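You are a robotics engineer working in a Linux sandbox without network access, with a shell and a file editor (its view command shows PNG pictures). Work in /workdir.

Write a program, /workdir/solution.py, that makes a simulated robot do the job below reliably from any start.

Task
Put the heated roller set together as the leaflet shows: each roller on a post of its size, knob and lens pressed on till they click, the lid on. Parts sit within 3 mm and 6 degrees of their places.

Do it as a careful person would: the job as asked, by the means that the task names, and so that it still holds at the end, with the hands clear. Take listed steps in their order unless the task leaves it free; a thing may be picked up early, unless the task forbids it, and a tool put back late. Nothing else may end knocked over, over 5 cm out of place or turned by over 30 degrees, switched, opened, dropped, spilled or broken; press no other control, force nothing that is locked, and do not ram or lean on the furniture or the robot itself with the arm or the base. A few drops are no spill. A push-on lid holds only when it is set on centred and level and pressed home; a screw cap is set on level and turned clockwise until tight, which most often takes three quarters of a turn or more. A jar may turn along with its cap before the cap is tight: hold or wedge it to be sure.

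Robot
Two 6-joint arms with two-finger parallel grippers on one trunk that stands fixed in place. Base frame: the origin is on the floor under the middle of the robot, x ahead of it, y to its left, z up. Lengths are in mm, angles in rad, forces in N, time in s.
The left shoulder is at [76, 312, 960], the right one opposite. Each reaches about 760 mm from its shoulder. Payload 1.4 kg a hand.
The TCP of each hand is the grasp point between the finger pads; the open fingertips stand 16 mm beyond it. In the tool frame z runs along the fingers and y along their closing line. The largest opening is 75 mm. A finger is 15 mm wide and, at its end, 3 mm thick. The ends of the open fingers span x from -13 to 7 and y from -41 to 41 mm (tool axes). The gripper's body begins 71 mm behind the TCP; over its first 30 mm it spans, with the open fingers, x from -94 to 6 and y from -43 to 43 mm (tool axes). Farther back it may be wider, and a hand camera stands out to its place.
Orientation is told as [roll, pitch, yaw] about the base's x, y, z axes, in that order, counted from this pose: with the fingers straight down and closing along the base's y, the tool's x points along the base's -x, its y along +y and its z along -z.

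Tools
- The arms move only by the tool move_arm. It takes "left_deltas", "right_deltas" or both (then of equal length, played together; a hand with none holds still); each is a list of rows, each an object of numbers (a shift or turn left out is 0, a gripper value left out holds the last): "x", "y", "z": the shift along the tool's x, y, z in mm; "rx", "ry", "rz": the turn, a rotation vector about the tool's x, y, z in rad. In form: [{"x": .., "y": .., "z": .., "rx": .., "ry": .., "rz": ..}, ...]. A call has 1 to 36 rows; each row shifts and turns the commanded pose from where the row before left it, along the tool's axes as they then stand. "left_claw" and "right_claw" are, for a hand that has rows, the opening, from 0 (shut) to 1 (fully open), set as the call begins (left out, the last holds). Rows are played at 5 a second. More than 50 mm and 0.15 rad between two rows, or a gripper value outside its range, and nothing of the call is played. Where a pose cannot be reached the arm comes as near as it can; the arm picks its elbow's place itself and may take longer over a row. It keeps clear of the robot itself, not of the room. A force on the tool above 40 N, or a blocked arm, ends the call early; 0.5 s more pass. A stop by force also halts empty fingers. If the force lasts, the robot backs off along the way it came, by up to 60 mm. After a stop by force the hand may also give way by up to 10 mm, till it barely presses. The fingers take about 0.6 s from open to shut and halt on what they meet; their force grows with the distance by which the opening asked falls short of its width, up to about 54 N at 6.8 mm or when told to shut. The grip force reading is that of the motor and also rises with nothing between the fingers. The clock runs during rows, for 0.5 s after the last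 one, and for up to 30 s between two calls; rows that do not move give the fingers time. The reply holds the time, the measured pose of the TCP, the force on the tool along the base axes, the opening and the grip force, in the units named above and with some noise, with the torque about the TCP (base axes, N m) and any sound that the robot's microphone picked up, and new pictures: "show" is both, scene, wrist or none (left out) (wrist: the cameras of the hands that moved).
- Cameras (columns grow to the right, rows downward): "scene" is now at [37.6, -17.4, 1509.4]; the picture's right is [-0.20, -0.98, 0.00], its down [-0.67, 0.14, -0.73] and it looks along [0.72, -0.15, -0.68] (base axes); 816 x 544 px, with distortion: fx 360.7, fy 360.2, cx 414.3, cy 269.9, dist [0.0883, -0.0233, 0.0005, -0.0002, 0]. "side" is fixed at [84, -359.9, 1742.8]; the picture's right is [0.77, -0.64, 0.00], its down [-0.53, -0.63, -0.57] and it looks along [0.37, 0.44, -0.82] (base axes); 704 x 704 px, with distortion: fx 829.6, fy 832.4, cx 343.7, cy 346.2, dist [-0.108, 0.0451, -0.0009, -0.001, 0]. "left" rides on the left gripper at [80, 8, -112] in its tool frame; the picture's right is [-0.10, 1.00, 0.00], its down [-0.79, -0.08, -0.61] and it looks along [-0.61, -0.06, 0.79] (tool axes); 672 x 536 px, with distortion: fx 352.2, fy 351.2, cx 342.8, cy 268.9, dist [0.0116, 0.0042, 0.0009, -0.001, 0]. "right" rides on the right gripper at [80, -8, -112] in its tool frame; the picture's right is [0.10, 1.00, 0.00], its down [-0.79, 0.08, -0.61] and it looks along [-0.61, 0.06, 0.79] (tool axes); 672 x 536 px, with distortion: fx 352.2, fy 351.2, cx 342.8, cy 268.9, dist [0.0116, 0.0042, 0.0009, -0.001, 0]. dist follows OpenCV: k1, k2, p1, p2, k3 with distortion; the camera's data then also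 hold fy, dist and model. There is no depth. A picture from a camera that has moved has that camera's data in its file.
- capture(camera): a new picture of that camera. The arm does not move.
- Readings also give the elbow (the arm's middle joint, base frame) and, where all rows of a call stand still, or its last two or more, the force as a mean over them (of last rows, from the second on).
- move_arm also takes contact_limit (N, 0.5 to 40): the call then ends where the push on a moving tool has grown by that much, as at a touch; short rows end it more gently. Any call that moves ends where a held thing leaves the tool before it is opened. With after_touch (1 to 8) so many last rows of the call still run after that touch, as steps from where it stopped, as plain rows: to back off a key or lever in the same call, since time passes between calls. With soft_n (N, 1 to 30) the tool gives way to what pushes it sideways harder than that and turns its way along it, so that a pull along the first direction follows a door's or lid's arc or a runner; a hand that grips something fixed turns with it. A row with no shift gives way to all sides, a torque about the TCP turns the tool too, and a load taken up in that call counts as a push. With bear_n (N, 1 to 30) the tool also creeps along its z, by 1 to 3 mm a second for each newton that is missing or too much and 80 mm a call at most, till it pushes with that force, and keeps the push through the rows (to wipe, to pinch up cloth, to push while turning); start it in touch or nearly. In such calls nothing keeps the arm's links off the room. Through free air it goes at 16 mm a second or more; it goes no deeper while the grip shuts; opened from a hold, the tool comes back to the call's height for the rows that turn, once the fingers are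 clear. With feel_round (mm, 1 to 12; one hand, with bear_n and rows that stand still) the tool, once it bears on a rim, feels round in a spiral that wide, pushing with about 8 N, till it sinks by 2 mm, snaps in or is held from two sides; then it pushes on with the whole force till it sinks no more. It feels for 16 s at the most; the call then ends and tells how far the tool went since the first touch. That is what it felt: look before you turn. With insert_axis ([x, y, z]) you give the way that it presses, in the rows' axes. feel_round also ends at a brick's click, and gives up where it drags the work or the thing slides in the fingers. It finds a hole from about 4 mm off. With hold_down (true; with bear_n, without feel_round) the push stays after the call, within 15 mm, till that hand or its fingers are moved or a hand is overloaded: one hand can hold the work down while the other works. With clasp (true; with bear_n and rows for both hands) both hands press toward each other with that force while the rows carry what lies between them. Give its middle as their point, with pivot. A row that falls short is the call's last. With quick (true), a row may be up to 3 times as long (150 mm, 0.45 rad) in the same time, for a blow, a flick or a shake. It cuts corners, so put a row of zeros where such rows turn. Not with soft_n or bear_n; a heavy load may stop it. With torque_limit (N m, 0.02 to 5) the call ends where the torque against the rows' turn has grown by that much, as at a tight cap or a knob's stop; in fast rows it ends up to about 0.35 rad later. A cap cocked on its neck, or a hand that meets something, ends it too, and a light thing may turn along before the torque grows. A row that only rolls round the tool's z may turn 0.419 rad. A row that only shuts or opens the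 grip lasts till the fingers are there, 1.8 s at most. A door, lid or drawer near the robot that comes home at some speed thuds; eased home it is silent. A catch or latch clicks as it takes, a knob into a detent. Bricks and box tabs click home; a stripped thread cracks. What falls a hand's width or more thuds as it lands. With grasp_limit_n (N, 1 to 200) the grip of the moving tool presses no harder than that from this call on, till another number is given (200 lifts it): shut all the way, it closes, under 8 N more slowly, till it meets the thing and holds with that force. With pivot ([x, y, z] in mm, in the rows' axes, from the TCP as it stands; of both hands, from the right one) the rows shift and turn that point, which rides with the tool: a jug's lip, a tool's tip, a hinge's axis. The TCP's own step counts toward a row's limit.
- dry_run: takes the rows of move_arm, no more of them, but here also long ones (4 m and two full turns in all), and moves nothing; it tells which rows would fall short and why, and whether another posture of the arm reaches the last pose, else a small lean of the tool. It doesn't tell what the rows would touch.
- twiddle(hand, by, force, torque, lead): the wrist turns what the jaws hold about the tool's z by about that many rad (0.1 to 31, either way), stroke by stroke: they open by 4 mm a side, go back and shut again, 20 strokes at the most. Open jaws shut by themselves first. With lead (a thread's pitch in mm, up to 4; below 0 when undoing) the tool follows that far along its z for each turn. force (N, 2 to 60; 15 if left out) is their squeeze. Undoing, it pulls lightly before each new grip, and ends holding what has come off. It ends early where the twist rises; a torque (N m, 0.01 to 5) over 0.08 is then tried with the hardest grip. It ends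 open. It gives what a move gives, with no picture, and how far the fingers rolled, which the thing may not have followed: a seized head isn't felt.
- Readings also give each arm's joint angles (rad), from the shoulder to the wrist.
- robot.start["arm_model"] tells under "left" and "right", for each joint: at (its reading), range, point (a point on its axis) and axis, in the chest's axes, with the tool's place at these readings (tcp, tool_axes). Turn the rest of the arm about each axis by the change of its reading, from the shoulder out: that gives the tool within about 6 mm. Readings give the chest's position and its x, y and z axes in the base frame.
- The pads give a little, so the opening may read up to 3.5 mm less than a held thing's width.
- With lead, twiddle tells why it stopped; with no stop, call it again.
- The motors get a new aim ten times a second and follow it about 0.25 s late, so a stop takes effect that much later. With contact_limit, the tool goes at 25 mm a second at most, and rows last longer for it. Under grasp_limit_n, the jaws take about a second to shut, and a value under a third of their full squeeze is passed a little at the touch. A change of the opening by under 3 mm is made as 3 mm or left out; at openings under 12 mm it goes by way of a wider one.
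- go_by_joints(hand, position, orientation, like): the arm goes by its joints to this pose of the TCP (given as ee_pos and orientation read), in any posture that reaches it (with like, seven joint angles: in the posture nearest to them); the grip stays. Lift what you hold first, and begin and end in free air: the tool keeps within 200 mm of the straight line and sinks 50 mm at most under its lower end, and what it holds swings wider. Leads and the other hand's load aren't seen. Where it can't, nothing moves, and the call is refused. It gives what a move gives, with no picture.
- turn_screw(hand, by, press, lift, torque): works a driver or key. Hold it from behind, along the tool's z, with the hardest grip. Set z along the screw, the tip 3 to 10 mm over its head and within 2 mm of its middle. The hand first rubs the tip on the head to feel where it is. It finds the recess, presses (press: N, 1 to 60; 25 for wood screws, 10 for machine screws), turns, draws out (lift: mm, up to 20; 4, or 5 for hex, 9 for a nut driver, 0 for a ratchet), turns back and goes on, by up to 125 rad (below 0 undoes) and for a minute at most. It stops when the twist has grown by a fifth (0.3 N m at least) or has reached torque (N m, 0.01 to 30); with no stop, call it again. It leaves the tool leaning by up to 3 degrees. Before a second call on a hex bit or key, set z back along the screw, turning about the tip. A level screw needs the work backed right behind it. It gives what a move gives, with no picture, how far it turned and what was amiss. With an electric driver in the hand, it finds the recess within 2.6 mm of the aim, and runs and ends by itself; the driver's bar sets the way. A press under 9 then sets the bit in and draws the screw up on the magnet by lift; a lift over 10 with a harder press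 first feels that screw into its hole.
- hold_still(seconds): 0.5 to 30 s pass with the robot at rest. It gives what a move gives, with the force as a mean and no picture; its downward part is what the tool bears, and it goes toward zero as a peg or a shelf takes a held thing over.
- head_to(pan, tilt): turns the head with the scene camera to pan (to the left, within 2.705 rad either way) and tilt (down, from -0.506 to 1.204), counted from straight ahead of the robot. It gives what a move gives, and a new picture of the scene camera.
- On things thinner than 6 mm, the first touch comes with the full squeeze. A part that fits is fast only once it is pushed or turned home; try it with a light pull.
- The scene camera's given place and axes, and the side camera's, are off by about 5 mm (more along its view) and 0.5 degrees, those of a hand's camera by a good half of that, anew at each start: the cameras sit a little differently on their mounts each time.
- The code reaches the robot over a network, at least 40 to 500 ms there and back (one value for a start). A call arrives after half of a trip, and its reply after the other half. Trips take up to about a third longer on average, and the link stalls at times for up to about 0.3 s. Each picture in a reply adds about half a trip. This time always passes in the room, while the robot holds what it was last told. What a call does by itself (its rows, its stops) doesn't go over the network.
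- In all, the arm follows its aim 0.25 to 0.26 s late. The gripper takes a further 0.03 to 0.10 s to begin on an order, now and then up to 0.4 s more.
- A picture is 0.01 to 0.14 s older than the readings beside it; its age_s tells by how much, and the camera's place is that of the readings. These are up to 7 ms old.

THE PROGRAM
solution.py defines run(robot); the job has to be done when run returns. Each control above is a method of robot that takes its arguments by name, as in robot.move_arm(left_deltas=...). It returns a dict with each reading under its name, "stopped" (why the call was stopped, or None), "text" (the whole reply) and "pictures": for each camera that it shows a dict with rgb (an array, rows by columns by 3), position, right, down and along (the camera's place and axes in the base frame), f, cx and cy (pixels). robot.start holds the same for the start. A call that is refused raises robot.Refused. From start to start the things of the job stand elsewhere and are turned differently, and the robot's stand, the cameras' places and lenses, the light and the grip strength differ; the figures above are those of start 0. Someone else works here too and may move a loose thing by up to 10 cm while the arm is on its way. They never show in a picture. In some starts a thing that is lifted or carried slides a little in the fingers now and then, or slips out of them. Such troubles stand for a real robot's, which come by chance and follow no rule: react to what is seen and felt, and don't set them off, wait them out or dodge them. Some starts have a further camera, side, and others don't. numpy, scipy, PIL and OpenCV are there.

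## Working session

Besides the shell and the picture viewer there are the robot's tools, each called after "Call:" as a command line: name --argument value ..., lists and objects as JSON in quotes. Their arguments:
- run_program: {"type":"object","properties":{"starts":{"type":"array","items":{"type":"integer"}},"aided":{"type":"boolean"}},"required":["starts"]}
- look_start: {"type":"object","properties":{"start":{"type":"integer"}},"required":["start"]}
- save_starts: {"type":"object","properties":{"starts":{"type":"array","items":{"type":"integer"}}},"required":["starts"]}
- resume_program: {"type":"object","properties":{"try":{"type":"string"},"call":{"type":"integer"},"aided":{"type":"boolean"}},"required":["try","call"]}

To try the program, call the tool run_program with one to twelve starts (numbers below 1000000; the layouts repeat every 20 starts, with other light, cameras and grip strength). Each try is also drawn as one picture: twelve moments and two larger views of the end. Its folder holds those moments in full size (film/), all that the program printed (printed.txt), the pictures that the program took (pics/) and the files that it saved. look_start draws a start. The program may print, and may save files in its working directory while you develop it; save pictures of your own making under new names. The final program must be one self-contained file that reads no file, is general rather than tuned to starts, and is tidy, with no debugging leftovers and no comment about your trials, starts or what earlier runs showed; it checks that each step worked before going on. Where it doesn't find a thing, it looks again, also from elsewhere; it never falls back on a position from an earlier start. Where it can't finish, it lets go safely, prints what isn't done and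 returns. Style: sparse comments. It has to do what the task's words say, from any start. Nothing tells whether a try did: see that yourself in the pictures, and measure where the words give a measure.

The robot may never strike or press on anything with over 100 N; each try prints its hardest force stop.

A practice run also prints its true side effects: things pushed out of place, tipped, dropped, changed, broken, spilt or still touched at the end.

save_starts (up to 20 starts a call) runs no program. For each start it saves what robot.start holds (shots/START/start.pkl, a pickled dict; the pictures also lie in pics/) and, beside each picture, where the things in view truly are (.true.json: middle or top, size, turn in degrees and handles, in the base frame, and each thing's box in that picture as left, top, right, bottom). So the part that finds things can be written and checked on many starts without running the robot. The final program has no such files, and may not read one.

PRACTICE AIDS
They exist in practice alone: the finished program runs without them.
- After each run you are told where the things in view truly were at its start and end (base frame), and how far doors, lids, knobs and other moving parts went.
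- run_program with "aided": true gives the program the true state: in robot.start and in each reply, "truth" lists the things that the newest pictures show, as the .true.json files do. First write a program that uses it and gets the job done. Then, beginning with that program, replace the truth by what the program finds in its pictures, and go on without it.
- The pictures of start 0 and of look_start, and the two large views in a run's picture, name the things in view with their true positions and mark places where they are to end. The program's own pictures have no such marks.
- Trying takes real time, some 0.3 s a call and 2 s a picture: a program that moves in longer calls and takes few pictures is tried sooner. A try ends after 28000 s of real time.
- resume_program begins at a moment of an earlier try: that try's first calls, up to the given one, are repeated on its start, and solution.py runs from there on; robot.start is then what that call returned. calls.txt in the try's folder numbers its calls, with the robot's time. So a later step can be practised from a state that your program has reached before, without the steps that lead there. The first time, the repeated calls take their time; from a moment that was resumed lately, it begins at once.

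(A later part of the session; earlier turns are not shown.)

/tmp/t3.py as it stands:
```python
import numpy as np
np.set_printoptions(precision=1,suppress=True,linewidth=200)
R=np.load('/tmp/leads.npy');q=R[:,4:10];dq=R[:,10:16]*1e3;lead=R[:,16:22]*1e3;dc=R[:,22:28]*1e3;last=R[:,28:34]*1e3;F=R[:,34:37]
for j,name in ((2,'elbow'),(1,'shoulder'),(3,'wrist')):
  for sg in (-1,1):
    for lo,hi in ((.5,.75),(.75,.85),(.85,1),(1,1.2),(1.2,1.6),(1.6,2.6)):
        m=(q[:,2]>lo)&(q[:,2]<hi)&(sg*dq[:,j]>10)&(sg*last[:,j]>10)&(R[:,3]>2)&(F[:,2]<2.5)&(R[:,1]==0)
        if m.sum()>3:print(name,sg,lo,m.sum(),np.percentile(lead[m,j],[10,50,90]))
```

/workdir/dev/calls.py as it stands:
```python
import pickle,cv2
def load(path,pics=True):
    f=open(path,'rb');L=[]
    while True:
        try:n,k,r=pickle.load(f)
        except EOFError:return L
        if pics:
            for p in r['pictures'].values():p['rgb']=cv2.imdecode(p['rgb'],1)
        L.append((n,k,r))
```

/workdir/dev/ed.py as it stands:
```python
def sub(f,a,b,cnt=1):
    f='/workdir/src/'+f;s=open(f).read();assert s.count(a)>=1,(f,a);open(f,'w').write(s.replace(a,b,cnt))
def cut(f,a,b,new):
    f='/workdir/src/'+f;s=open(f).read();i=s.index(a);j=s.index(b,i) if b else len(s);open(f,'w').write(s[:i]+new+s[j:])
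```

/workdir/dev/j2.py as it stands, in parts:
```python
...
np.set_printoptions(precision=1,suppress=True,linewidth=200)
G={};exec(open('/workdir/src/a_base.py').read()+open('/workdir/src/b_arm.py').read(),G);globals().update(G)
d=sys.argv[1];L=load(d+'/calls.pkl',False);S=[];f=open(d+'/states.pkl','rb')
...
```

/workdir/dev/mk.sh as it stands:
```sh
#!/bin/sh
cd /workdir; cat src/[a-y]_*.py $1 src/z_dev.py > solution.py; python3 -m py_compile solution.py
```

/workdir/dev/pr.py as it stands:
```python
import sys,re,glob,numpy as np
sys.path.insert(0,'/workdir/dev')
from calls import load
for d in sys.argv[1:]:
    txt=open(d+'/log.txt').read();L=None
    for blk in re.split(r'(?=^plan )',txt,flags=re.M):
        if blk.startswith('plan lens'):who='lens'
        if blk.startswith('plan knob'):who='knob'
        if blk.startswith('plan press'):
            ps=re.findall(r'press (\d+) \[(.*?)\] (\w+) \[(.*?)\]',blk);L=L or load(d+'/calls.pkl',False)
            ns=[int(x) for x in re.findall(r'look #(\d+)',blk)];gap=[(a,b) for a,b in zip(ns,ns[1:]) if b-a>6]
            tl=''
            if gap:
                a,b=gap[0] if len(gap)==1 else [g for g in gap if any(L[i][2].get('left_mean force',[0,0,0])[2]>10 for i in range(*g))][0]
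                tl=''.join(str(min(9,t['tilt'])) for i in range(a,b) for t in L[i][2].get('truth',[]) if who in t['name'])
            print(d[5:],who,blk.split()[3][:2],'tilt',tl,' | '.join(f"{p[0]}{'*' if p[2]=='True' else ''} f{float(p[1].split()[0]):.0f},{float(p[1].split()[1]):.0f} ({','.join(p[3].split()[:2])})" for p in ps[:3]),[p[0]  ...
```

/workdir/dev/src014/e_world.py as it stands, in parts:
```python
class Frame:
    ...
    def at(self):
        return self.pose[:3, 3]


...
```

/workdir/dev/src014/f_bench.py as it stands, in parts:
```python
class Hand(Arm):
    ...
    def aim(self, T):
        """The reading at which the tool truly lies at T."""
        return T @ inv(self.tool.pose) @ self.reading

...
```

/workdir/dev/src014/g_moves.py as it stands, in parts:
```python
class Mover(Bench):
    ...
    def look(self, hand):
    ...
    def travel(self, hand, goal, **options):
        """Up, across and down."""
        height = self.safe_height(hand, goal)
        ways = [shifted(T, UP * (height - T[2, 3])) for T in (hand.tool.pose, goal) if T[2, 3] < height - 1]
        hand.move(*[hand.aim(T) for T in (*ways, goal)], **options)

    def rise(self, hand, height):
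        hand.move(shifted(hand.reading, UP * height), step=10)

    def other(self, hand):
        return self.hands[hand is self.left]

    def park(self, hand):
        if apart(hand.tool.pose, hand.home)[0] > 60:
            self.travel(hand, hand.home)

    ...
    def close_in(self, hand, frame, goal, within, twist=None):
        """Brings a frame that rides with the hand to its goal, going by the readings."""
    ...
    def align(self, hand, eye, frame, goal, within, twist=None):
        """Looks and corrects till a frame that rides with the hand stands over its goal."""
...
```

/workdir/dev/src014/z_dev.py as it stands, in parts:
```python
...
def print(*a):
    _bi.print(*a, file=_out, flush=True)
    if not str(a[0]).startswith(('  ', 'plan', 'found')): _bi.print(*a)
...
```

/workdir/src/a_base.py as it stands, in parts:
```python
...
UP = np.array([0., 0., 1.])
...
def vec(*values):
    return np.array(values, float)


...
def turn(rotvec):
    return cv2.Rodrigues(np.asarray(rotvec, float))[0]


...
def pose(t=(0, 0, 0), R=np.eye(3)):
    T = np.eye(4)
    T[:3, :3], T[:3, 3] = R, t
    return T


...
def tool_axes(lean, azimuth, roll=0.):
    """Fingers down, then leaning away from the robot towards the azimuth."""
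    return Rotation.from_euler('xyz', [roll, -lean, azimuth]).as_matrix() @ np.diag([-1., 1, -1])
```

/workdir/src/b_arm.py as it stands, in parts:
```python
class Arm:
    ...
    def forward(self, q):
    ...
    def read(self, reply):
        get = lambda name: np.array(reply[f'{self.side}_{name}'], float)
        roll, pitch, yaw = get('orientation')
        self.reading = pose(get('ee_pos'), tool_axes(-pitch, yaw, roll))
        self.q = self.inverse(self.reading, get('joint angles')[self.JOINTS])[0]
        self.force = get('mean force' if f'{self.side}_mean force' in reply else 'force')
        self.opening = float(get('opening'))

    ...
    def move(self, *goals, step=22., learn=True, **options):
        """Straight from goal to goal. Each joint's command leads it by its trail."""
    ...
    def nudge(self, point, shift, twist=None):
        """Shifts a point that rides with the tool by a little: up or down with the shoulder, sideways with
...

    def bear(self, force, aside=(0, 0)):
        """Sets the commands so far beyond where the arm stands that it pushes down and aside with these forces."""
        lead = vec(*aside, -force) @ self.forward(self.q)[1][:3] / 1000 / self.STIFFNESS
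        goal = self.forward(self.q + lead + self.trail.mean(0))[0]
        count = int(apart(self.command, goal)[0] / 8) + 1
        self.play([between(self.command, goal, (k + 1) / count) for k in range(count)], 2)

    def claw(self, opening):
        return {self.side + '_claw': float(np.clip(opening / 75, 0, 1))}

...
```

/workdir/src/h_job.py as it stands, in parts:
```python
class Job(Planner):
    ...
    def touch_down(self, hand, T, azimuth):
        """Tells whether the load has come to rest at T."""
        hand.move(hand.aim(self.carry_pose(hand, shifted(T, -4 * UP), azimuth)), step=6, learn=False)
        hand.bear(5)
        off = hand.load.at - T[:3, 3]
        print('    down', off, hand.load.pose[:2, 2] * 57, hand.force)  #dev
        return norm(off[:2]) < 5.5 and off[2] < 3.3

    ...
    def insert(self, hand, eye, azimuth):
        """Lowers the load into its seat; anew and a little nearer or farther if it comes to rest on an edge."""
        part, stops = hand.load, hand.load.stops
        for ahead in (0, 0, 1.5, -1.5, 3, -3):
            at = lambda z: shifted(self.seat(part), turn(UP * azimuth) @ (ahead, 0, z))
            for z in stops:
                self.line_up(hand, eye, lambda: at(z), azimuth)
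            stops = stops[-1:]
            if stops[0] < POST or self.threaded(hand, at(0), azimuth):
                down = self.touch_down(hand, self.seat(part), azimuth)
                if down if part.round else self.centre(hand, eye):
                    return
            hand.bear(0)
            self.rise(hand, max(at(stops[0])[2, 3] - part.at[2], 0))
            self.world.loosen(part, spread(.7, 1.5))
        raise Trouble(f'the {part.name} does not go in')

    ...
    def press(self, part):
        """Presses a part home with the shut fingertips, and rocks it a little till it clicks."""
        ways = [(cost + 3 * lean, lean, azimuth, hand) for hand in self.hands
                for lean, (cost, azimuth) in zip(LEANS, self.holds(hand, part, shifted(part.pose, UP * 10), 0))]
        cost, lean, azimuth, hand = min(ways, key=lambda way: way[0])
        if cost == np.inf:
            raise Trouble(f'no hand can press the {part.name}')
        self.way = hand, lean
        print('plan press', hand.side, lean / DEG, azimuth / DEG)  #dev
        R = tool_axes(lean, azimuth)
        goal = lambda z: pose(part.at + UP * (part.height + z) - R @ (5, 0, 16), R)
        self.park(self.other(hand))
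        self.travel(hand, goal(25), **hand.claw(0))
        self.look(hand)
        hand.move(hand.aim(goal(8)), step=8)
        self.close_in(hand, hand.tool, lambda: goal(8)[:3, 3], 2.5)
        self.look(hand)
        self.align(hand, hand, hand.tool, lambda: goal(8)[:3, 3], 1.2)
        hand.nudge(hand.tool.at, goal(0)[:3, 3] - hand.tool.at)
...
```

```bash
cd /workdir; cat > /tmp/x.py <<'E'


RESUME=[('014_start23',206),('014_start24',198),('014_start29',207),('014_start20',190),('014_start27',211)]
def TEST(job):
    job.press(job.parts[7])
E
cat dev/res.py /tmp/x.py > /tmp/xx.py; dev/mk.sh /tmp/xx.py; head -5 runs/014_start23/calls.txt; sed -n 204,208p runs/014_start23/calls.txt | cut -c1-150; grep -n -B8 -m1 'plan press' runs/014_start23/log.txt | cut -c1-150
```

```text
1 2.8 s move_arm
2 5.2 s move_arm
3 6.0 s move_arm
4 15.2 s move_arm
5 18.7 s move_arm
204 460.4 s move_arm
205 462.4 s move_arm
206 463.3 s move_arm
207 467.0 s move_arm
208 467.9 s move_arm
142-    look #198 l [-3.7 -0.5 -0.9 -3.2 -2.8  3.1] [0.4 0.7 0.1] hea:27/0.9 med:34/1.0 sma:10/1.0 sma:50/1.0 pin:16/0.7 len:19/0.7 lid:28/0.8 | err [
143-    align [ 0.1 -0.  -1.1] None
144-    dipped [ 3.2 -0.3 -5.5]
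145-    down [1.8 0.7 1. ] [-0.2 -0.2] [-2.6  0.3  3. ]
146-    look #206 l [-3.2 -0.7  0.2 -3.1 -2.6  3.1] [0.9 0.5 1.4] hea:28/1.0 lar:20/0.9 lar:102/0.9 med:10/0.9 med:34/1.0 sma:9/1.0 sma:72/1.0 pin:18/
147-    seated? [ 1.2 -0.1  0.6] [-0.8 -1.1] 48.0 (np.int64(22), np.float64(1.0))
148-    seated? [ 1.2 -0.1  0.6] [-0.8 -1.1] 48.0 (np.int64(22), np.float64(1.0))
149-    seated? [ 1.2 -0.1  0.6] [-0.8 -1.1] 48.0 (np.int64(22), np.float64(1.0))
150:plan press left 20.0 -6.342326467843701
```

Call:
resume_program --try "014_start23" --call 206 --aided true

```text
start 23: the program ran to its end; ended at 510 s after 26 calls; force stops 0; side effects: none; picture: runs/015_start23/film.png
truly, at the start (base frame, mm): large roller middle [503.0, 257.0, 779.0], turned 180.0 degrees; large roller middle [503.0, 187.0, 779.0], turned 180.0 degrees; medium roller middle [503.0, 119.0, 779.0], turned 180.0 degrees; medium roller middle [503.0, 55.0, 779.0], turned 180.0 degrees; small roller middle [503.0, -45.0, 779.0], turned 180.0 degrees; small roller middle [503.0, -103.0, 779.0], turned 180.0 degrees; pin cup middle [503.0, -197.0, 774.0], turned 180.0 degrees; roller lid middle [661.0, -110.0, 793.0], turned -90.0 degrees; heat knob middle [553.0, -140.0, 757.0], turned 180.0 degrees; lamp lens middle [563.0, -200.0, 758.0], turned 180.0 degrees; green work board middle [575.0, 25.0, 744.0], turned -90.0 degrees; roller heater middle [638.0, 160.0, 791.0], turned -90.0 degrees
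truly, at the end (base frame, mm): large roller middle [685.0, 228.0, 815.0], turned 178.0 degrees; large roller middle [624.0, 228.0, 815.0], turned -174.0 degrees; medium roller middle [624.0, 178.0, 815.0], turned -160.0 degrees; medium roller middle [685.0, 178.0, 815.0], turned -153.0 degrees; small roller middle [625.0, 134.0, 815.0], turned -148.0 degrees; small roller middle [684.0, 134.0, 815.0], turned -129.0 degrees; pin cup middle [655.0, 90.0, 810.0], turned -107.0 degrees; roller lid middle [661.0, -110.0, 793.0], turned -90.0 degrees; heat knob middle [553.0, -140.0, 757.0], turned 180.0 degrees; lamp lens middle [574.0, 235.0, 794.0], turned -125.0 degrees; roller heater middle [638.0, 160.0, 791.0], turned -90.0 degrees; green work board middle [575.0, 25.0, 744.0], turned -90.0 degrees; hair towel middle [576.0, 576.0, 763.0], its own corners [[556.0, 567.0, 745.0], [682.0, 479.0, 748.0], [667.0, 660.0, 745.0], [465.0, 712.0, 745.0]], 33% lying open; roller leaflet middle [900.0, 63.0, 873.0], turned -85.0 degrees
resumed 014_start23 206
calls 26 clock 509.7 real 53 cpu 6
```

```bash
cd /workdir; cut -c1-150 runs/015_start23/log.txt; python3 dev/pr.py runs/015_start23 2>&1 | tail -1
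```

```text
resumed 014_start23 206
plan press left 20.0 -6.342326467843701
    look #2 l [-3.6 -1.1 -1.2 -3.  -2.8  3. ] [0.5 0.2 0.2] hea:29/1.0 lar:8/1.0 lar:56/0.9 med:4/1.0 med:78/0.9 sma:24/1.0 sma:72/1.0 pin:18/0.7 len:
    look #4 l [-3.8 -1.4 -1.6 -3.  -2.9  3. ] [ 0.2 -0.  -0.2] hea:32/0.9 lar:40/1.0 med:2/0.5 med:63/0.9 sma:18/0.9 sma:74/1.0 pin:17/0.6 len:24/1.0 
    align [1.7 0.5 2.4] None
    look #9 l [-3.3 -1.  -0.2 -3.2 -2.8  3.1] [0.8 0.2 1.2] hea:30/1.0 lar:30/1.0 med:53/1.0 sma:15/0.9 sma:62/1.0 pin:17/0.6 len:20/1.0 lid:32/0.9
    align [-0.1  0.  -2.4] None
    press 5 [ 0.1 -0.2  6.3] False [2.2 1.8 1.2]
    press 17 [ 0.4 -0.3 16.3] False [ 2.2  2.7 -1.9]
    press 20 [-1.9 -0.3 19.7] False [ 4.6  2.9 -2. ]
    press 20 [ 2.4 -0.2 21.2] False [-2.3  2.7 -4.9]
    press 20 [-0.1 -3.5 20.9] False [ 2.3  7.2 -2.7]
    press 20 [-1.8  1.9 19.4] False [ 1.2 -2.4 -2.8]
    press 20 [-0.7  0.3 20.1] False [ 1.7  0.6 -2.8]
    press 25 [-4.7  0.4 23. ] False [ 4.3  1.5 -3.5]
    press 25 [-0.7 -0.3 26.4] False [-3.1  2.7 -7.4]
    press 25 [-0.8 -3.5 25. ] False [ 1.3  7.2 -5.6]
    press 25 [-0.1  1.3 25.1] False [ 1.5 -1.5 -5.9]
   #23 heard snap
    press 25 [-3.7  0.1 22.6] True [  1.5  -0.4 -13. ]
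    look #26 l [-2.8 -2.1 -0.9 -3.1 -2.7  3. ] [ 1.4 -0.8  0.8] hea:29/0.9 lar:11/1.0 lar:59/0.9 med:5/0.8 med:74/0.9 sma:22/1.0 sma:74/1.0 pin:16/0.7
    seated? [ 1.1  0.3 -0.3] [-1.5 -3.3] 47.6 (np.int64(20), np.float64(0.9))
calls 26 clock 509.7 real 53 cpu 6
NameError: name 'who' is not defined
```

Call:
resume_program --try "014_start24" --call 198 --aided true

```text
start 24: the program ran to its end; ended at 507 s after 26 calls; force stops 0; side effects: none; picture: runs/016_start24/film.png
truly, at the start (base frame, mm): large roller middle [503.0, 257.0, 779.0], turned 180.0 degrees; large roller middle [503.0, 187.0, 779.0], turned 180.0 degrees; medium roller middle [503.0, 119.0, 779.0], turned 180.0 degrees; medium roller middle [503.0, 55.0, 779.0], turned 180.0 degrees; small roller middle [503.0, -45.0, 779.0], turned 180.0 degrees; small roller middle [503.0, -103.0, 779.0], turned 180.0 degrees; pin cup middle [503.0, -197.0, 774.0], turned 180.0 degrees; roller lid middle [661.0, -110.0, 793.0], turned -90.0 degrees; heat knob middle [553.0, -140.0, 757.0], turned 180.0 degrees; lamp lens middle [563.0, -200.0, 758.0], turned 180.0 degrees; hair towel middle [576.0, 576.0, 763.0], its own corners [[556.0, 567.0, 745.0], [682.0, 479.0, 748.0], [667.0, 660.0, 745.0], [465.0, 712.0, 745.0]], 33% lying open
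truly, at the end (base frame, mm): large roller middle [685.0, 228.0, 815.0], turned 179.0 degrees; large roller middle [625.0, 228.0, 815.0], turned -176.0 degrees; medium roller middle [685.0, 178.0, 815.0], turned -159.0 degrees; medium roller middle [625.0, 178.0, 815.0], turned -153.0 degrees; small roller middle [685.0, 133.0, 815.0], turned -147.0 degrees; small roller middle [624.0, 134.0, 815.0], turned -135.0 degrees; pin cup middle [655.0, 90.0, 810.0], turned -160.0 degrees; roller lid middle [661.0, -110.0, 793.0], turned -90.0 degrees; heat knob middle [553.0, -140.0, 757.0], turned 180.0 degrees; lamp lens middle [574.0, 235.0, 795.0], turned -128.0 degrees; roller heater middle [639.0, 160.0, 791.0], turned -90.0 degrees; green work board middle [575.0, 25.0, 744.0], turned -90.0 degrees; roller leaflet middle [900.0, 107.0, 873.0], turned -87.0 degrees; hair towel middle [576.0, 576.0, 763.0], its own corners [[556.0, 567.0, 745.0], [682.0, 479.0, 748.0], [667.0, 660.0, 745.0], [465.0, 712.0, 745.0]], 33% lying open
resumed 014_start24 198
Stopped the lens has not clicked
calls 26 clock 507.1 real 68 cpu 6
```

Call:
resume_program --try "014_start29" --call 207 --aided true

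```text
start 29: the program ran to its end; ended at 562 s after 16 calls; force stops 0; side effects: none; picture: runs/017_start29/film.png
truly, at the start (base frame, mm): large roller middle [503.0, 257.0, 779.0], turned 180.0 degrees; large roller middle [503.0, 187.0, 779.0], turned 180.0 degrees; medium roller middle [503.0, 119.0, 779.0], turned 180.0 degrees; medium roller middle [503.0, 55.0, 779.0], turned 180.0 degrees; small roller middle [503.0, -45.0, 779.0], turned 180.0 degrees; small roller middle [503.0, -103.0, 779.0], turned 180.0 degrees; pin cup middle [503.0, -197.0, 774.0], turned 180.0 degrees; roller lid middle [661.0, -110.0, 793.0], turned -90.0 degrees; heat knob middle [553.0, -140.0, 757.0], turned 180.0 degrees; lamp lens middle [563.0, -200.0, 758.0], turned 180.0 degrees; hair towel middle [576.0, 576.0, 763.0], its own corners [[556.0, 567.0, 745.0], [682.0, 479.0, 748.0], [667.0, 660.0, 745.0], [465.0, 712.0, 745.0]], 33% lying open
truly, at the end (base frame, mm): large roller middle [625.0, 228.0, 815.0], turned -159.0 degrees; large roller middle [685.0, 228.0, 815.0], turned -172.0 degrees; medium roller middle [685.0, 178.0, 815.0], turned -158.0 degrees; medium roller middle [624.0, 178.0, 815.0], turned -151.0 degrees; small roller middle [685.0, 134.0, 815.0], turned -146.0 degrees; small roller middle [625.0, 134.0, 815.0], turned -144.0 degrees; pin cup middle [655.0, 90.0, 810.0], turned -106.0 degrees; roller lid middle [661.0, -110.0, 793.0], turned -90.0 degrees; heat knob middle [553.0, -140.0, 757.0], turned 180.0 degrees; lamp lens middle [574.0, 235.0, 794.0], turned -132.0 degrees; roller heater middle [638.0, 160.0, 791.0], turned -90.0 degrees; green work board middle [575.0, 25.0, 744.0], turned -90.0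 degrees; roller leaflet middle [889.0, 76.0, 873.0], turned -89.0 degrees; hair towel middle [576.0, 576.0, 763.0], its own corners [[556.0, 567.0, 745.0], [682.0, 479.0, 748.0], [667.0, 660.0, 745.0], [465.0, 712.0, 745.0]], 33% lying open
resumed 014_start29 207
calls 16 clock 561.4 real 38 cpu 8
```

```bash
cd /workdir; cat > dev/pr2.py <<'E'
import sys,re,numpy as np
sys.path.insert(0,'/workdir/dev')
from calls import load
np.set_printoptions(precision=1,suppress=True,linewidth=200)
for run in sys.argv[1:]:
    L=load(f'/workdir/runs/{run}/calls.pkl',False);print(run)
    txt=open(f'/workdir/runs/{run}/log.txt').read();ns=[int(x) for x in re.findall(r'look #(\d+)',txt)];ps=re.findall(r'press \d+ .*\[(.*?)\]',txt)
    a,b=ns[-2:]
    for i in range(a,b):
        r=L[i][2];t=[t for t in r.get('truth',[]) if 'lens' in t['name']]
        q=np.array(r['left_joint angles'])[[0,1,3,4,5,6]];q0=np.array(L[i-1][2]['left_joint angles'])[[0,1,3,4,5,6]]
        print(' ',i,np.array(r['left_ee_pos']),((q-q0)*1000).round().astype(int),np.array(r.get('left_mean force',[0])),r.get('heard',''),[(*x['centre'],x['tilt'],*x['foot_top_z']) for x in t],ps[i-a-3] if 0<=i-a-3<len(ps) else '')
E
python3 dev/pr2.py 015_start23 016_start24 017_start29; cat dev/t3.py | head -20
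```

```text
015_start23
  9 [574.2 236.8 823.5] [0 0 0 0 0 0] [ 4.  -0.4 -0.5]  [(573.0, 235.0, 795.0, 0, 785.0, 805.0)] 
  10 [575.8 236.9 822.4] [-1  3 -1 -7  2 -2] [-0.3  0.1  1.2]  [(573.0, 235.0, 795.0, 0, 785.0, 805.0)] 
  11 [576.3 236.7 819. ] [ 0  5  3 -8 -2  0] [0.9 0.3 5.6]  [(574.0, 235.0, 795.0, 3, 785.0, 805.0)] 
  12 [576.5 238.6 819. ] [-2  0 -2  2  3  0] [ 0.1 -0.2  6.3]  [(574.0, 235.0, 795.0, 2, 785.0, 805.0)] 2.2 1.8 1.2
  13 [576.5 239.5 815.9] [  0   0  14 -18   6   0] [ 0.4 -0.3 16.3]  [(574.0, 235.0, 794.0, 8, 783.0, 805.0)]  2.2  2.7 -1.9
  14 [578.9 239.7 815.8] [  0  -1   6 -14   0   0] [-1.9 -0.3 19.7]  [(575.0, 235.0, 795.0, 13, 783.0, 806.0)]  4.6  2.9 -2. 
  15 [572.  239.5 813. ] [ 2 -6 15 11  3  0] [ 2.4 -0.2 21.2]  [(574.0, 235.0, 794.0, 7, 783.0, 805.0)] -2.3  2.7 -4.9
  16 [576.6 244.  815.1] [ -5   0  -2 -11  12  -5] [-0.1 -3.5 20.9]  [(574.0, 236.0, 794.0, 10, 783.0, 806.0)]  2.3  7.2 -2.7
  17 [575.6 234.4 815. ] [ 13  -5   9 -10 -14   3] [-1.8  1.9 19.4]  [(574.0, 234.0, 794.0, 10, 783.0, 806.0)]  1.2 -2.4 -2.8
  18 [576.1 237.4 815. ] [-1 -2  4 -4 13 -1] [-0.7  0.3 20.1]  [(574.0, 235.0, 794.0, 9, 783.0, 805.0)]  1.7  0.6 -2.8
  19 [578.7 238.3 814.3] [  0   0   3 -14   5   0] [-4.7  0.4 23. ]  [(576.0, 235.0, 795.0, 16, 783.0, 807.0)]  4.3  1.5 -3.5
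  20 [571.2 239.5 810.5] [ 0  2 11 19  3  0] [-0.7 -0.3 26.4]  [(574.0, 235.0, 794.0, 8, 783.0, 805.0)] -3.1  2.7 -7.4
  21 [575.7 244.  812.2] [ -6  -3   0 -15  13  -6] [-0.8 -3.5 25. ]  [(575.0, 236.0, 795.0, 15, 783.0, 807.0)]  1.3  7.2 -5.6
  22 [575.9 235.4 811.9] [ 13  -4   8 -16 -11   4] [-0.1  1.3 25.1]  [(576.0, 234.0, 795.0, 20, 783.0, 807.0)]  1.5 -1.5 -5.9
  23 [575.9 236.5 804.8] [  0   5  20 -24   7   0] [-3.7  0.1 22.6] snap [(573.0, 235.0, 794.0, 5, 783.0, 804.0)]   1.5  -0.4 -13. 
  24 [580.6 235.  810.2] [  1 -12   7 -23  -3   2] [-3.2  0.2  1.5]  [(573.0, 235.0, 794.0, 5, 783.0, 804.0)] 
  25 [576.8 235.3 841.1] [  0 -28 -79 125   0   0] [-0.1  0.  -1.6]  [(574.0, 235.0, 794.0, 0, 784.0, 804.0)] 
016_start24
  9 [575.6 236.7 824. ] [0 0 0 0 0 0] [-0.9 -0.1  0.9]  [(574.0, 235.0, 795.0, 0, 785.0, 805.0)] 
  10 [577.2 236.7 820.5] [ -2   7   0 -11   0   0] [-1.9 -0.1  3.3]  [(574.0, 235.0, 795.0, 2, 785.0, 805.0)] 
  11 [578.6 235.6 820. ] [  0   0   3 -10  -7  -2] [ 0.8 -0.2  6.6]  [(575.0, 235.0, 795.0, 7, 784.0, 806.0)] 
  12 [578.6 234.6 820.2] [ 2  0  0 -2  0  2] [-2.1 -0.   5.5]  [(575.0, 235.0, 795.0, 10, 784.0, 806.0)]  2.7 -2.5  2.9
  13 [577.2 235.1 816.8] [0 5 4 2 0 0] [-2.5  0.8 14.8]  [(574.0, 235.0, 794.0, 9, 783.0, 805.0)]  1.4 -2.  -0.5
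  14 [580.1 234.5 816.5] [  0  13 -21   3   0   0] [-5.8  0.9 18.2]  [(576.0, 234.0, 795.0, 17, 783.0, 807.0)]  4.3 -2.6 -0.8
  15 [574.9 234.8 815.2] [ 2 -2  3 19  2  0] [-1.2  0.1 20.9]  [(574.0, 235.0, 794.0, 9, 783.0, 805.0)] -0.9 -2.3 -2.1
  16 [577.3 239.5 816. ] [-5  3 -7 -1 14 -2] [-3.2 -2.3 19.9]  [(574.0, 235.0, 794.0, 9, 783.0, 805.0)]  1.6  2.3 -1.5
  17 [576.8 230.6 816. ] [ 10   0  -1   0 -21   5] [-2.4  1.8 19.9]  [(575.0, 234.0, 795.0, 12, 783.0, 806.0)]  0.9 -6.5 -1.2
  18 [577.3 232.3 816.1] [-2  0  0 -2  5 -1] [-2.1  1.1 20.3]  [(575.0, 234.0, 794.0, 11, 783.0, 806.0)]  1.4 -4.8 -1.2
  19 [579.6 232.3 815.3] [  0   2   0 -11   2   0] [-3.2  0.7 23.4]  [(576.0, 234.0, 795.0, 17, 783.0, 807.0)]  3.7 -4.8 -2. 
  20 [575.8 234.1 812.6] [ 0  5  1 13  5  0] [-0.3  0.4 24.8]  [(576.0, 234.0, 795.0, 20, 783.0, 807.0)] -0.  -3.  -4.7
  21 [578.8 238.7 813.3] [ -7   6 -15   5   9  -6] [-4.2 -2.2 25. ]  [(576.0, 235.0, 795.0, 20, 782.0, 807.0)]  3.   1.5 -4.1
  22 [577.4 231.6 813.2] [  9   1   0   0 -11   9] [-3.3  2.8 24.9]  [(576.0, 235.0, 795.0, 20, 782.0, 807.0)]  1.6 -5.5 -4.1
  23 [578.5 233.5 813.7] [-2  0 -4  0  6 -2] [-3.6  0.7 24.9]  [(576.0, 235.0, 795.0, 20, 782.0, 807.0)]  2.7 -3.7 -3.6
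  24 [582.2 233.8 820.1] [ -1 -17  11 -16   0   0] [-3.1  0.1  1.8]  [(576.0, 235.0, 795.0, 21, 783.0, 808.0)] 
  25 [582.4 233.4 851.9] [  1 -26 -77 100   0   2] [ 0.4 -0.3 -1.2]  [(574.0, 235.0, 795.0, 0, 785.0, 805.0)] 
017_start29
  8 [574.  237.4 829. ] [0 0 0 0 0 0] [-1.5  0.3  0.5]  [(573.0, 235.0, 795.0, 0, 785.0, 805.0)] 
  9 [573.7 237.7 823. ] [ 0 10  0 -5  3  0] [-0.9 -0.   2.1]  [(574.0, 235.0, 795.0, 1, 785.0, 805.0)] 
  10 [574.4 238.1 824.1] [  0  -8  14 -14   0   0] [ 3.3 -1.   2.7]  [(574.0, 235.0, 795.0, 1, 785.0, 805.0)] 
  11 [572.9 237.7 822.6] [2 1 5 0 0 0] [-3.8 -0.1  2.5]  [(574.0, 235.0, 795.0, 1, 785.0, 805.0)] -1.5 -0.7  1.6
  12 [570.1 238.3 818.4] [0 6 2 3 2 0] [ 0.2 -0.3 14.2]  [(573.0, 235.0, 794.0, 7, 783.0, 805.0)] -4.4 -0.  -2.5
  13 [572.6 238.  817.4] [ 0  7 -7 -5  1  0] [-5.   0.2 17.9] snap [(573.0, 235.0, 794.0, 0, 784.0, 804.0)] -1.8 -0.3 -3.5
  14 [572.7 237.1 822.3] [  2 -11  -1   5  -1   0] [-2.   0.6  2.9]  [(574.0, 235.0, 794.0, 0, 784.0, 804.0)] 
  15 [571.6 237.3 853.9] [  0 -31 -70 105   0   0] [ 0.2 -0.1 -1.5]  [(574.0, 235.0, 794.0, 0, 784.0, 804.0)] 
__name__='x'
exec(open('/workdir/dev/seq.py').read())
ims=[];labs=[]
for a in sys.argv[2:]:
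    name,ns=a.split(':');ns=[int(x) for x in ns.split(',')]
    def each(B,i,h,v,rgb,r):
        if i in ns:
            im=draw(B,v,rgb,3);p=B.parts[int(sys.argv[1])];c=(v.project(p.at+UP*p.height/2)*3).astype(int)
            im=np.pad(im,((400,400),(400,400),(0,0)))[c[1]+400-280:c[1]+400+220,c[0]+400-400:c[0]+400+350];ims.append(im);labs.append(f'{name} {i}')
            print(i,inv(B.seat(p))[:3]@p.pose[:,3])
    through(name,max(ns),each,True)
mont(ims,'/workdir/v/a.jpg',2,True,labs)
```

```bash
cd /workdir; cat > /tmp/e2.py <<'E'
import sys;sys.path.insert(0,'/workdir/dev')
from ed import *
cut('h_job.py','''        R = tool_axes(lean, azimuth)
        goal = lambda z: pose(part.at + UP * (part.height''','''        hand.bear(0)
        self.rise(hand, 35)''','''        R, ahead = tool_axes(lean, azimuth), turn(UP * azimuth)
        slant = ahead @ (.3, 0, 1)
        goal = lambda z: pose(part.at + UP * part.height + slant * z - R @ (5, 0, 16), R)
        self.park(self.other(hand))
        self.travel(hand, goal(25), **hand.claw(0))
        self.look(hand)
        hand.move(hand.aim(goal(8)), step=8)
        self.close_in(hand, hand.tool, lambda: goal(8)[:3, 3], 2.5)
        self.look(hand)
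        self.align(hand, hand, hand.tool, lambda: goal(8)[:3, 3], 1.2)
        for z in (0, -3):
            hand.nudge(hand.tool.at, slant * min(goal(z)[2, 3] - hand.tool.at[2], 0))
        for force in ((0, 0, -5), (-1, 0, -17), (2, 0, -20), (4, 0, -20), (1, 3, -22), (1, -3, -22), (0, 0, -26)):
            if not hand.snapped:
                hand.push(ahead @ force)
                print('    press', -force[2], hand.force, hand.snapped, hand.tool.at - goal(0)[:3, 3])  #dev
''')
sub('h_job.py','''"""Presses a part home with the shut fingertips, and rocks it a little till it clicks."""''','''"""Presses a part home with the shut fingertips. They come down on a slant, so that the part tips
        towards the robot if at all, and rock it upright till it clicks."""''')
sub('b_arm.py','''    def bear(self, force, aside=(0, 0)):
        """Sets the commands so far beyond where the arm stands that it pushes down and aside with these forces."""
        lead = vec(*aside, -force) @ self.forward(self.q)[1][:3] / 1000 / self.STIFFNESS
''','''    def push(self, force):
        """Sets the commands so far beyond where the arm stands that it pushes with this force."""
        lead = force @ self.forward(self.q)[1][:3] / 1000 / self.STIFFNESS
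''')
sub('b_arm.py','''    def claw(self, opening):''','''    def relax(self):
        self.push(np.zeros(3))

    def claw(self, opening):''')
sub('h_job.py','hand.bear(0)','hand.relax()',9)
sub('h_job.py','hand.bear(5)','hand.push(-5 * UP)',9)
E
python3 /tmp/e2.py; grep -n "bear(" src/*.py; for s in 22 30 26 28; do grep -B4 -m1 'plan press' runs/014_start$s/log.txt | grep look | cut -c1-20; done
cat > /tmp/x.py <<'E'


RESUME=[('014_start23',206),('014_start24',198),('014_start29',207),('014_start20',190),('014_start27',211)]
def TEST(job):
    job.press(job.parts[7])
E
cat dev/res.py /tmp/x.py > /tmp/xx.py; dev/mk.sh /tmp/xx.py
```

```text
    look #193 l [ 8.
    look #181 l [ 4.
    look #201 l [ 0.
    look #199 l [-7.
```

Call:
resume_program --try "014_start24" --call 198 --aided true

```text
start 24: the program ran to its end; ended at 490 s after 17 calls; force stops 0; side effects: none; picture: runs/018_start24/film.png
truly, at the start (base frame, mm): large roller middle [503.0, 257.0, 779.0], turned 180.0 degrees; large roller middle [503.0, 187.0, 779.0], turned 180.0 degrees; medium roller middle [503.0, 119.0, 779.0], turned 180.0 degrees; medium roller middle [503.0, 55.0, 779.0], turned 180.0 degrees; small roller middle [503.0, -45.0, 779.0], turned 180.0 degrees; small roller middle [503.0, -103.0, 779.0], turned 180.0 degrees; pin cup middle [503.0, -197.0, 774.0], turned 180.0 degrees; roller lid middle [661.0, -110.0, 793.0], turned -90.0 degrees; heat knob middle [553.0, -140.0, 757.0], turned 180.0 degrees; lamp lens middle [563.0, -200.0, 758.0], turned 180.0 degrees; hair towel middle [576.0, 576.0, 763.0], its own corners [[556.0, 567.0, 745.0], [682.0, 479.0, 748.0], [667.0, 660.0, 745.0], [465.0, 712.0, 745.0]], 33% lying open
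truly, at the end (base frame, mm): large roller middle [685.0, 228.0, 815.0], turned 179.0 degrees; large roller middle [624.0, 227.0, 815.0], turned -174.0 degrees; medium roller middle [685.0, 178.0, 815.0], turned -159.0 degrees; medium roller middle [625.0, 178.0, 815.0], turned -153.0 degrees; small roller middle [685.0, 134.0, 815.0], turned -147.0 degrees; small roller middle [624.0, 134.0, 815.0], turned -135.0 degrees; pin cup middle [655.0, 90.0, 810.0], turned -160.0 degrees; roller lid middle [661.0, -110.0, 793.0], turned -90.0 degrees; heat knob middle [553.0, -140.0, 757.0], turned 180.0 degrees; lamp lens middle [573.0, 235.0, 794.0], turned -129.0 degrees; roller heater middle [638.0, 160.0, 791.0], turned -90.0 degrees; green work board middle [575.0, 25.0, 744.0], turned -90.0 degrees; roller leaflet middle [900.0, 107.0, 873.0], turned -87.0 degrees; hair towel middle [576.0, 576.0, 763.0], its own corners [[556.0, 567.0, 745.0], [682.0, 479.0, 748.0], [667.0, 660.0, 745.0], [465.0, 712.0, 745.0]], 33% lying open
resumed 014_start24 198
calls 17 clock 489.9 real 52 cpu 7
```

Call:
resume_program --try "014_start23" --call 206 --aided true

```text
start 23: the program ran to its end; ended at 492 s after 17 calls; force stops 0; side effects: none; picture: runs/019_start23/film.png
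truly, at the start (base frame, mm): large roller middle [503.0, 257.0, 779.0], turned 180.0 degrees; large roller middle [503.0, 187.0, 779.0], turned 180.0 degrees; medium roller middle [503.0, 119.0, 779.0], turned 180.0 degrees; medium roller middle [503.0, 55.0, 779.0], turned 180.0 degrees; small roller middle [503.0, -45.0, 779.0], turned 180.0 degrees; small roller middle [503.0, -103.0, 779.0], turned 180.0 degrees; pin cup middle [503.0, -197.0, 774.0], turned 180.0 degrees; roller lid middle [661.0, -110.0, 793.0], turned -90.0 degrees; heat knob middle [553.0, -140.0, 757.0], turned 180.0 degrees; lamp lens middle [563.0, -200.0, 758.0], turned 180.0 degrees; green work board middle [575.0, 25.0, 744.0], turned -90.0 degrees; roller heater middle [638.0, 160.0, 791.0], turned -90.0 degrees
truly, at the end (base frame, mm): large roller middle [685.0, 228.0, 815.0], turned 178.0 degrees; large roller middle [624.0, 227.0, 815.0], turned -174.0 degrees; medium roller middle [624.0, 178.0, 815.0], turned -160.0 degrees; medium roller middle [685.0, 178.0, 815.0], turned -153.0 degrees; small roller middle [624.0, 134.0, 815.0], turned -148.0 degrees; small roller middle [684.0, 134.0, 815.0], turned -129.0 degrees; pin cup middle [655.0, 90.0, 810.0], turned -107.0 degrees; roller lid middle [661.0, -110.0, 793.0], turned -90.0 degrees; heat knob middle [553.0, -140.0, 757.0], turned 180.0 degrees; lamp lens middle [573.0, 235.0, 794.0], turned -130.0 degrees; roller heater middle [638.0, 160.0, 791.0], turned -90.0 degrees; green work board middle [575.0, 25.0, 744.0], turned -90.0 degrees; hair towel middle [576.0, 576.0, 763.0], its own corners [[556.0, 567.0, 745.0], [682.0, 479.0, 748.0], [667.0, 660.0, 745.0], [465.0, 712.0, 745.0]], 33% lying open; roller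 leaflet middle [900.0, 63.0, 873.0], turned -85.0 degrees
resumed 014_start23 206
calls 17 clock 491.5 real 59 cpu 6
```

Call:
resume_program --try "014_start27" --call 211 --aided true

```text
start 27: the program ran to its end; ended at 564 s after 11 calls; force stops 0; side effects: none; picture: runs/020_start27/film.png
truly, at the start (base frame, mm): large roller middle [503.0, 257.0, 779.0], turned 180.0 degrees; large roller middle [503.0, 187.0, 779.0], turned 180.0 degrees; medium roller middle [503.0, 119.0, 779.0], turned 180.0 degrees; medium roller middle [503.0, 55.0, 779.0], turned 180.0 degrees; small roller middle [503.0, -45.0, 779.0], turned 180.0 degrees; small roller middle [503.0, -103.0, 779.0], turned 180.0 degrees; pin cup middle [503.0, -197.0, 774.0], turned 180.0 degrees; roller lid middle [661.0, -110.0, 793.0], turned -90.0 degrees; heat knob middle [553.0, -140.0, 757.0], turned 180.0 degrees; lamp lens middle [563.0, -200.0, 758.0], turned 180.0 degrees; hair towel middle [576.0, 576.0, 763.0], its own corners [[556.0, 567.0, 745.0], [682.0, 479.0, 748.0], [667.0, 660.0, 745.0], [465.0, 712.0, 745.0]], 33% lying open
truly, at the end (base frame, mm): large roller middle [684.0, 229.0, 815.0], turned -179.0 degrees; large roller middle [624.0, 228.0, 815.0], turned -173.0 degrees; medium roller middle [684.0, 178.0, 815.0], turned -158.0 degrees; medium roller middle [624.0, 178.0, 815.0], turned -152.0 degrees; small roller middle [685.0, 134.0, 815.0], turned -147.0 degrees; small roller middle [624.0, 134.0, 815.0], turned -144.0 degrees; pin cup middle [655.0, 90.0, 810.0], turned -106.0 degrees; roller lid middle [661.0, -110.0, 793.0], turned -90.0 degrees; heat knob middle [553.0, -140.0, 757.0], turned 180.0 degrees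; lamp lens middle [573.0, 235.0, 794.0], turned -131.0 degrees; roller heater middle [638.0, 160.0, 791.0], turned -90.0 degrees; green work board middle [575.0, 25.0, 744.0], turned -90.0 degrees; roller leaflet middle [868.0, 91.0, 873.0], turned -95.0 degrees; hair towel middle [576.0, 576.0, 763.0], its own corners [[556.0, 567.0, 745.0], [682.0, 479.0, 748.0], [667.0, 660.0, 745.0], [465.0, 712.0, 745.0]], 33% lying open
resumed 014_start27 211
calls 11 clock 564.2 real 36 cpu 7
```

```bash
cd /workdir; python3 dev/pr2.py $(ls runs | tail -3)
```

```text
018_start24
  10 [578.1 236.9 825.8] [0 0 0 0 0 0] [ 3.5 -0.3 -0.2]  [(574.0, 235.0, 795.0, 0, 785.0, 805.0)] 
  11 [576.3 237.3 821.7] [ 0  2 10 -9  0  0] [ 0.4 -0.3  1.1]  [(574.0, 235.0, 795.0, 0, 785.0, 805.0)] 
  12 [576.3 237.2 820.7] [ 0  2  0 -1  0  0] [-0.5  0.1  1.6]  [(574.0, 235.0, 795.0, 0, 785.0, 805.0)] 
  13 [576.1 236.8 820.3] [2 1 0 1 0 0] [ 1.1 -0.4  3.5]  [(574.0, 235.0, 795.0, 0, 785.0, 805.0)] 0.2 0.2 1.4
  14 [575.9 237.2 816.4] [ -2  13 -10   6   3   0] [-1.6 -0.2 16.7] snap [(574.0, 235.0, 794.0, 3, 784.0, 804.0)] -0.   0.6 -2.5
  15 [576.9 236.1 820.5] [ 2 -4 -6  5 -2  0] [-2.6  0.6  0.2]  [(573.0, 235.0, 794.0, 0, 784.0, 804.0)] 
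  16 [578.5 236.4 852.1] [   0   -2 -125  132    0    0] [ 0.3 -0.1 -1.6]  [(573.0, 235.0, 794.0, 0, 784.0, 804.0)] 
019_start23
  10 [577.2 235.9 828.5] [0 0 0 0 0 0] [ 4.2 -0.3 -0.2]  [(574.0, 235.0, 795.0, 0, 785.0, 805.0)] 
  11 [575.2 236.1 820. ] [ 0 19 -5  4  2  0] [-2.8  0.5  1.8]  [(574.0, 235.0, 795.0, 0, 785.0, 805.0)] 
  12 [575.2 236.1 819.8] [ 0  0  0  0  0 -2] [-3.9  0.2  2.6]  [(574.0, 234.0, 795.0, 0, 785.0, 805.0)] 
  13 [575.1 238.3 819.6] [-3  0  2 -2  2  0] [-0.3 -0.1  3.7]  [(574.0, 234.0, 795.0, 0, 785.0, 805.0)] 0.9 1.7 1.1
  14 [573.7 239.7 816.2] [0 5 2 2 9 0] [-2.3  0.1 14.1] snap [(573.0, 235.0, 794.0, 1, 784.0, 804.0)] -0.5  3.1 -2.4
  15 [575.2 237.8 819.4] [ 2 -7  3 -7 -4  2] [ 0.  -0.5  3.4]  [(573.0, 235.0, 794.0, 0, 784.0, 804.0)] 
  16 [574.  238.7 852.9] [ -2 -22 -91 117  -2   0] [ 0.1  0.2 -1.6]  [(573.0, 235.0, 794.0, 0, 784.0, 804.0)] 
020_start27
  4 [577.1 231.9 827.4] [0 0 0 0 0 0] [ 5.5 -0.2 -0.4]  [(573.0, 235.0, 795.0, 0, 785.0, 805.0)] 
  5 [576.7 231.7 824.2] [  0   2   9 -12   0   0] [0.  0.5 2.9]  [(574.0, 235.0, 795.0, 3, 785.0, 805.0)] 
  6 [576.7 231.7 824.2] [ 0  2 -2  2  1  0] [-3.1  0.5  2.9]  [(574.0, 235.0, 795.0, 3, 785.0, 805.0)] 
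  7 [576.5 231.6 823.6] [ 0  0  0  2 -1  0] [ 1.6 -0.2  5.1]  [(574.0, 235.0, 795.0, 1, 785.0, 805.0)]  1.7 -0.4 -0.9
  8 [574.5 232.7 818.8] [-2  8  2  1  0  0] [-0.4  0.7 14.7] snap [(573.0, 235.0, 794.0, 0, 784.0, 804.0)] -0.3  0.7 -5.6
  9 [576.1 232.4 823.6] [ 0 -8 -2  0  0  0] [-3.9  0.3  0.8]  [(573.0, 235.0, 794.0, 0, 784.0, 804.0)] 
  10 [575.9 232.4 856.8] [  0 -21 -96 122   0   0] [ 0.4  0.1 -1.3]  [(573.0, 235.0, 794.0, 0, 784.0, 804.0)] 
```

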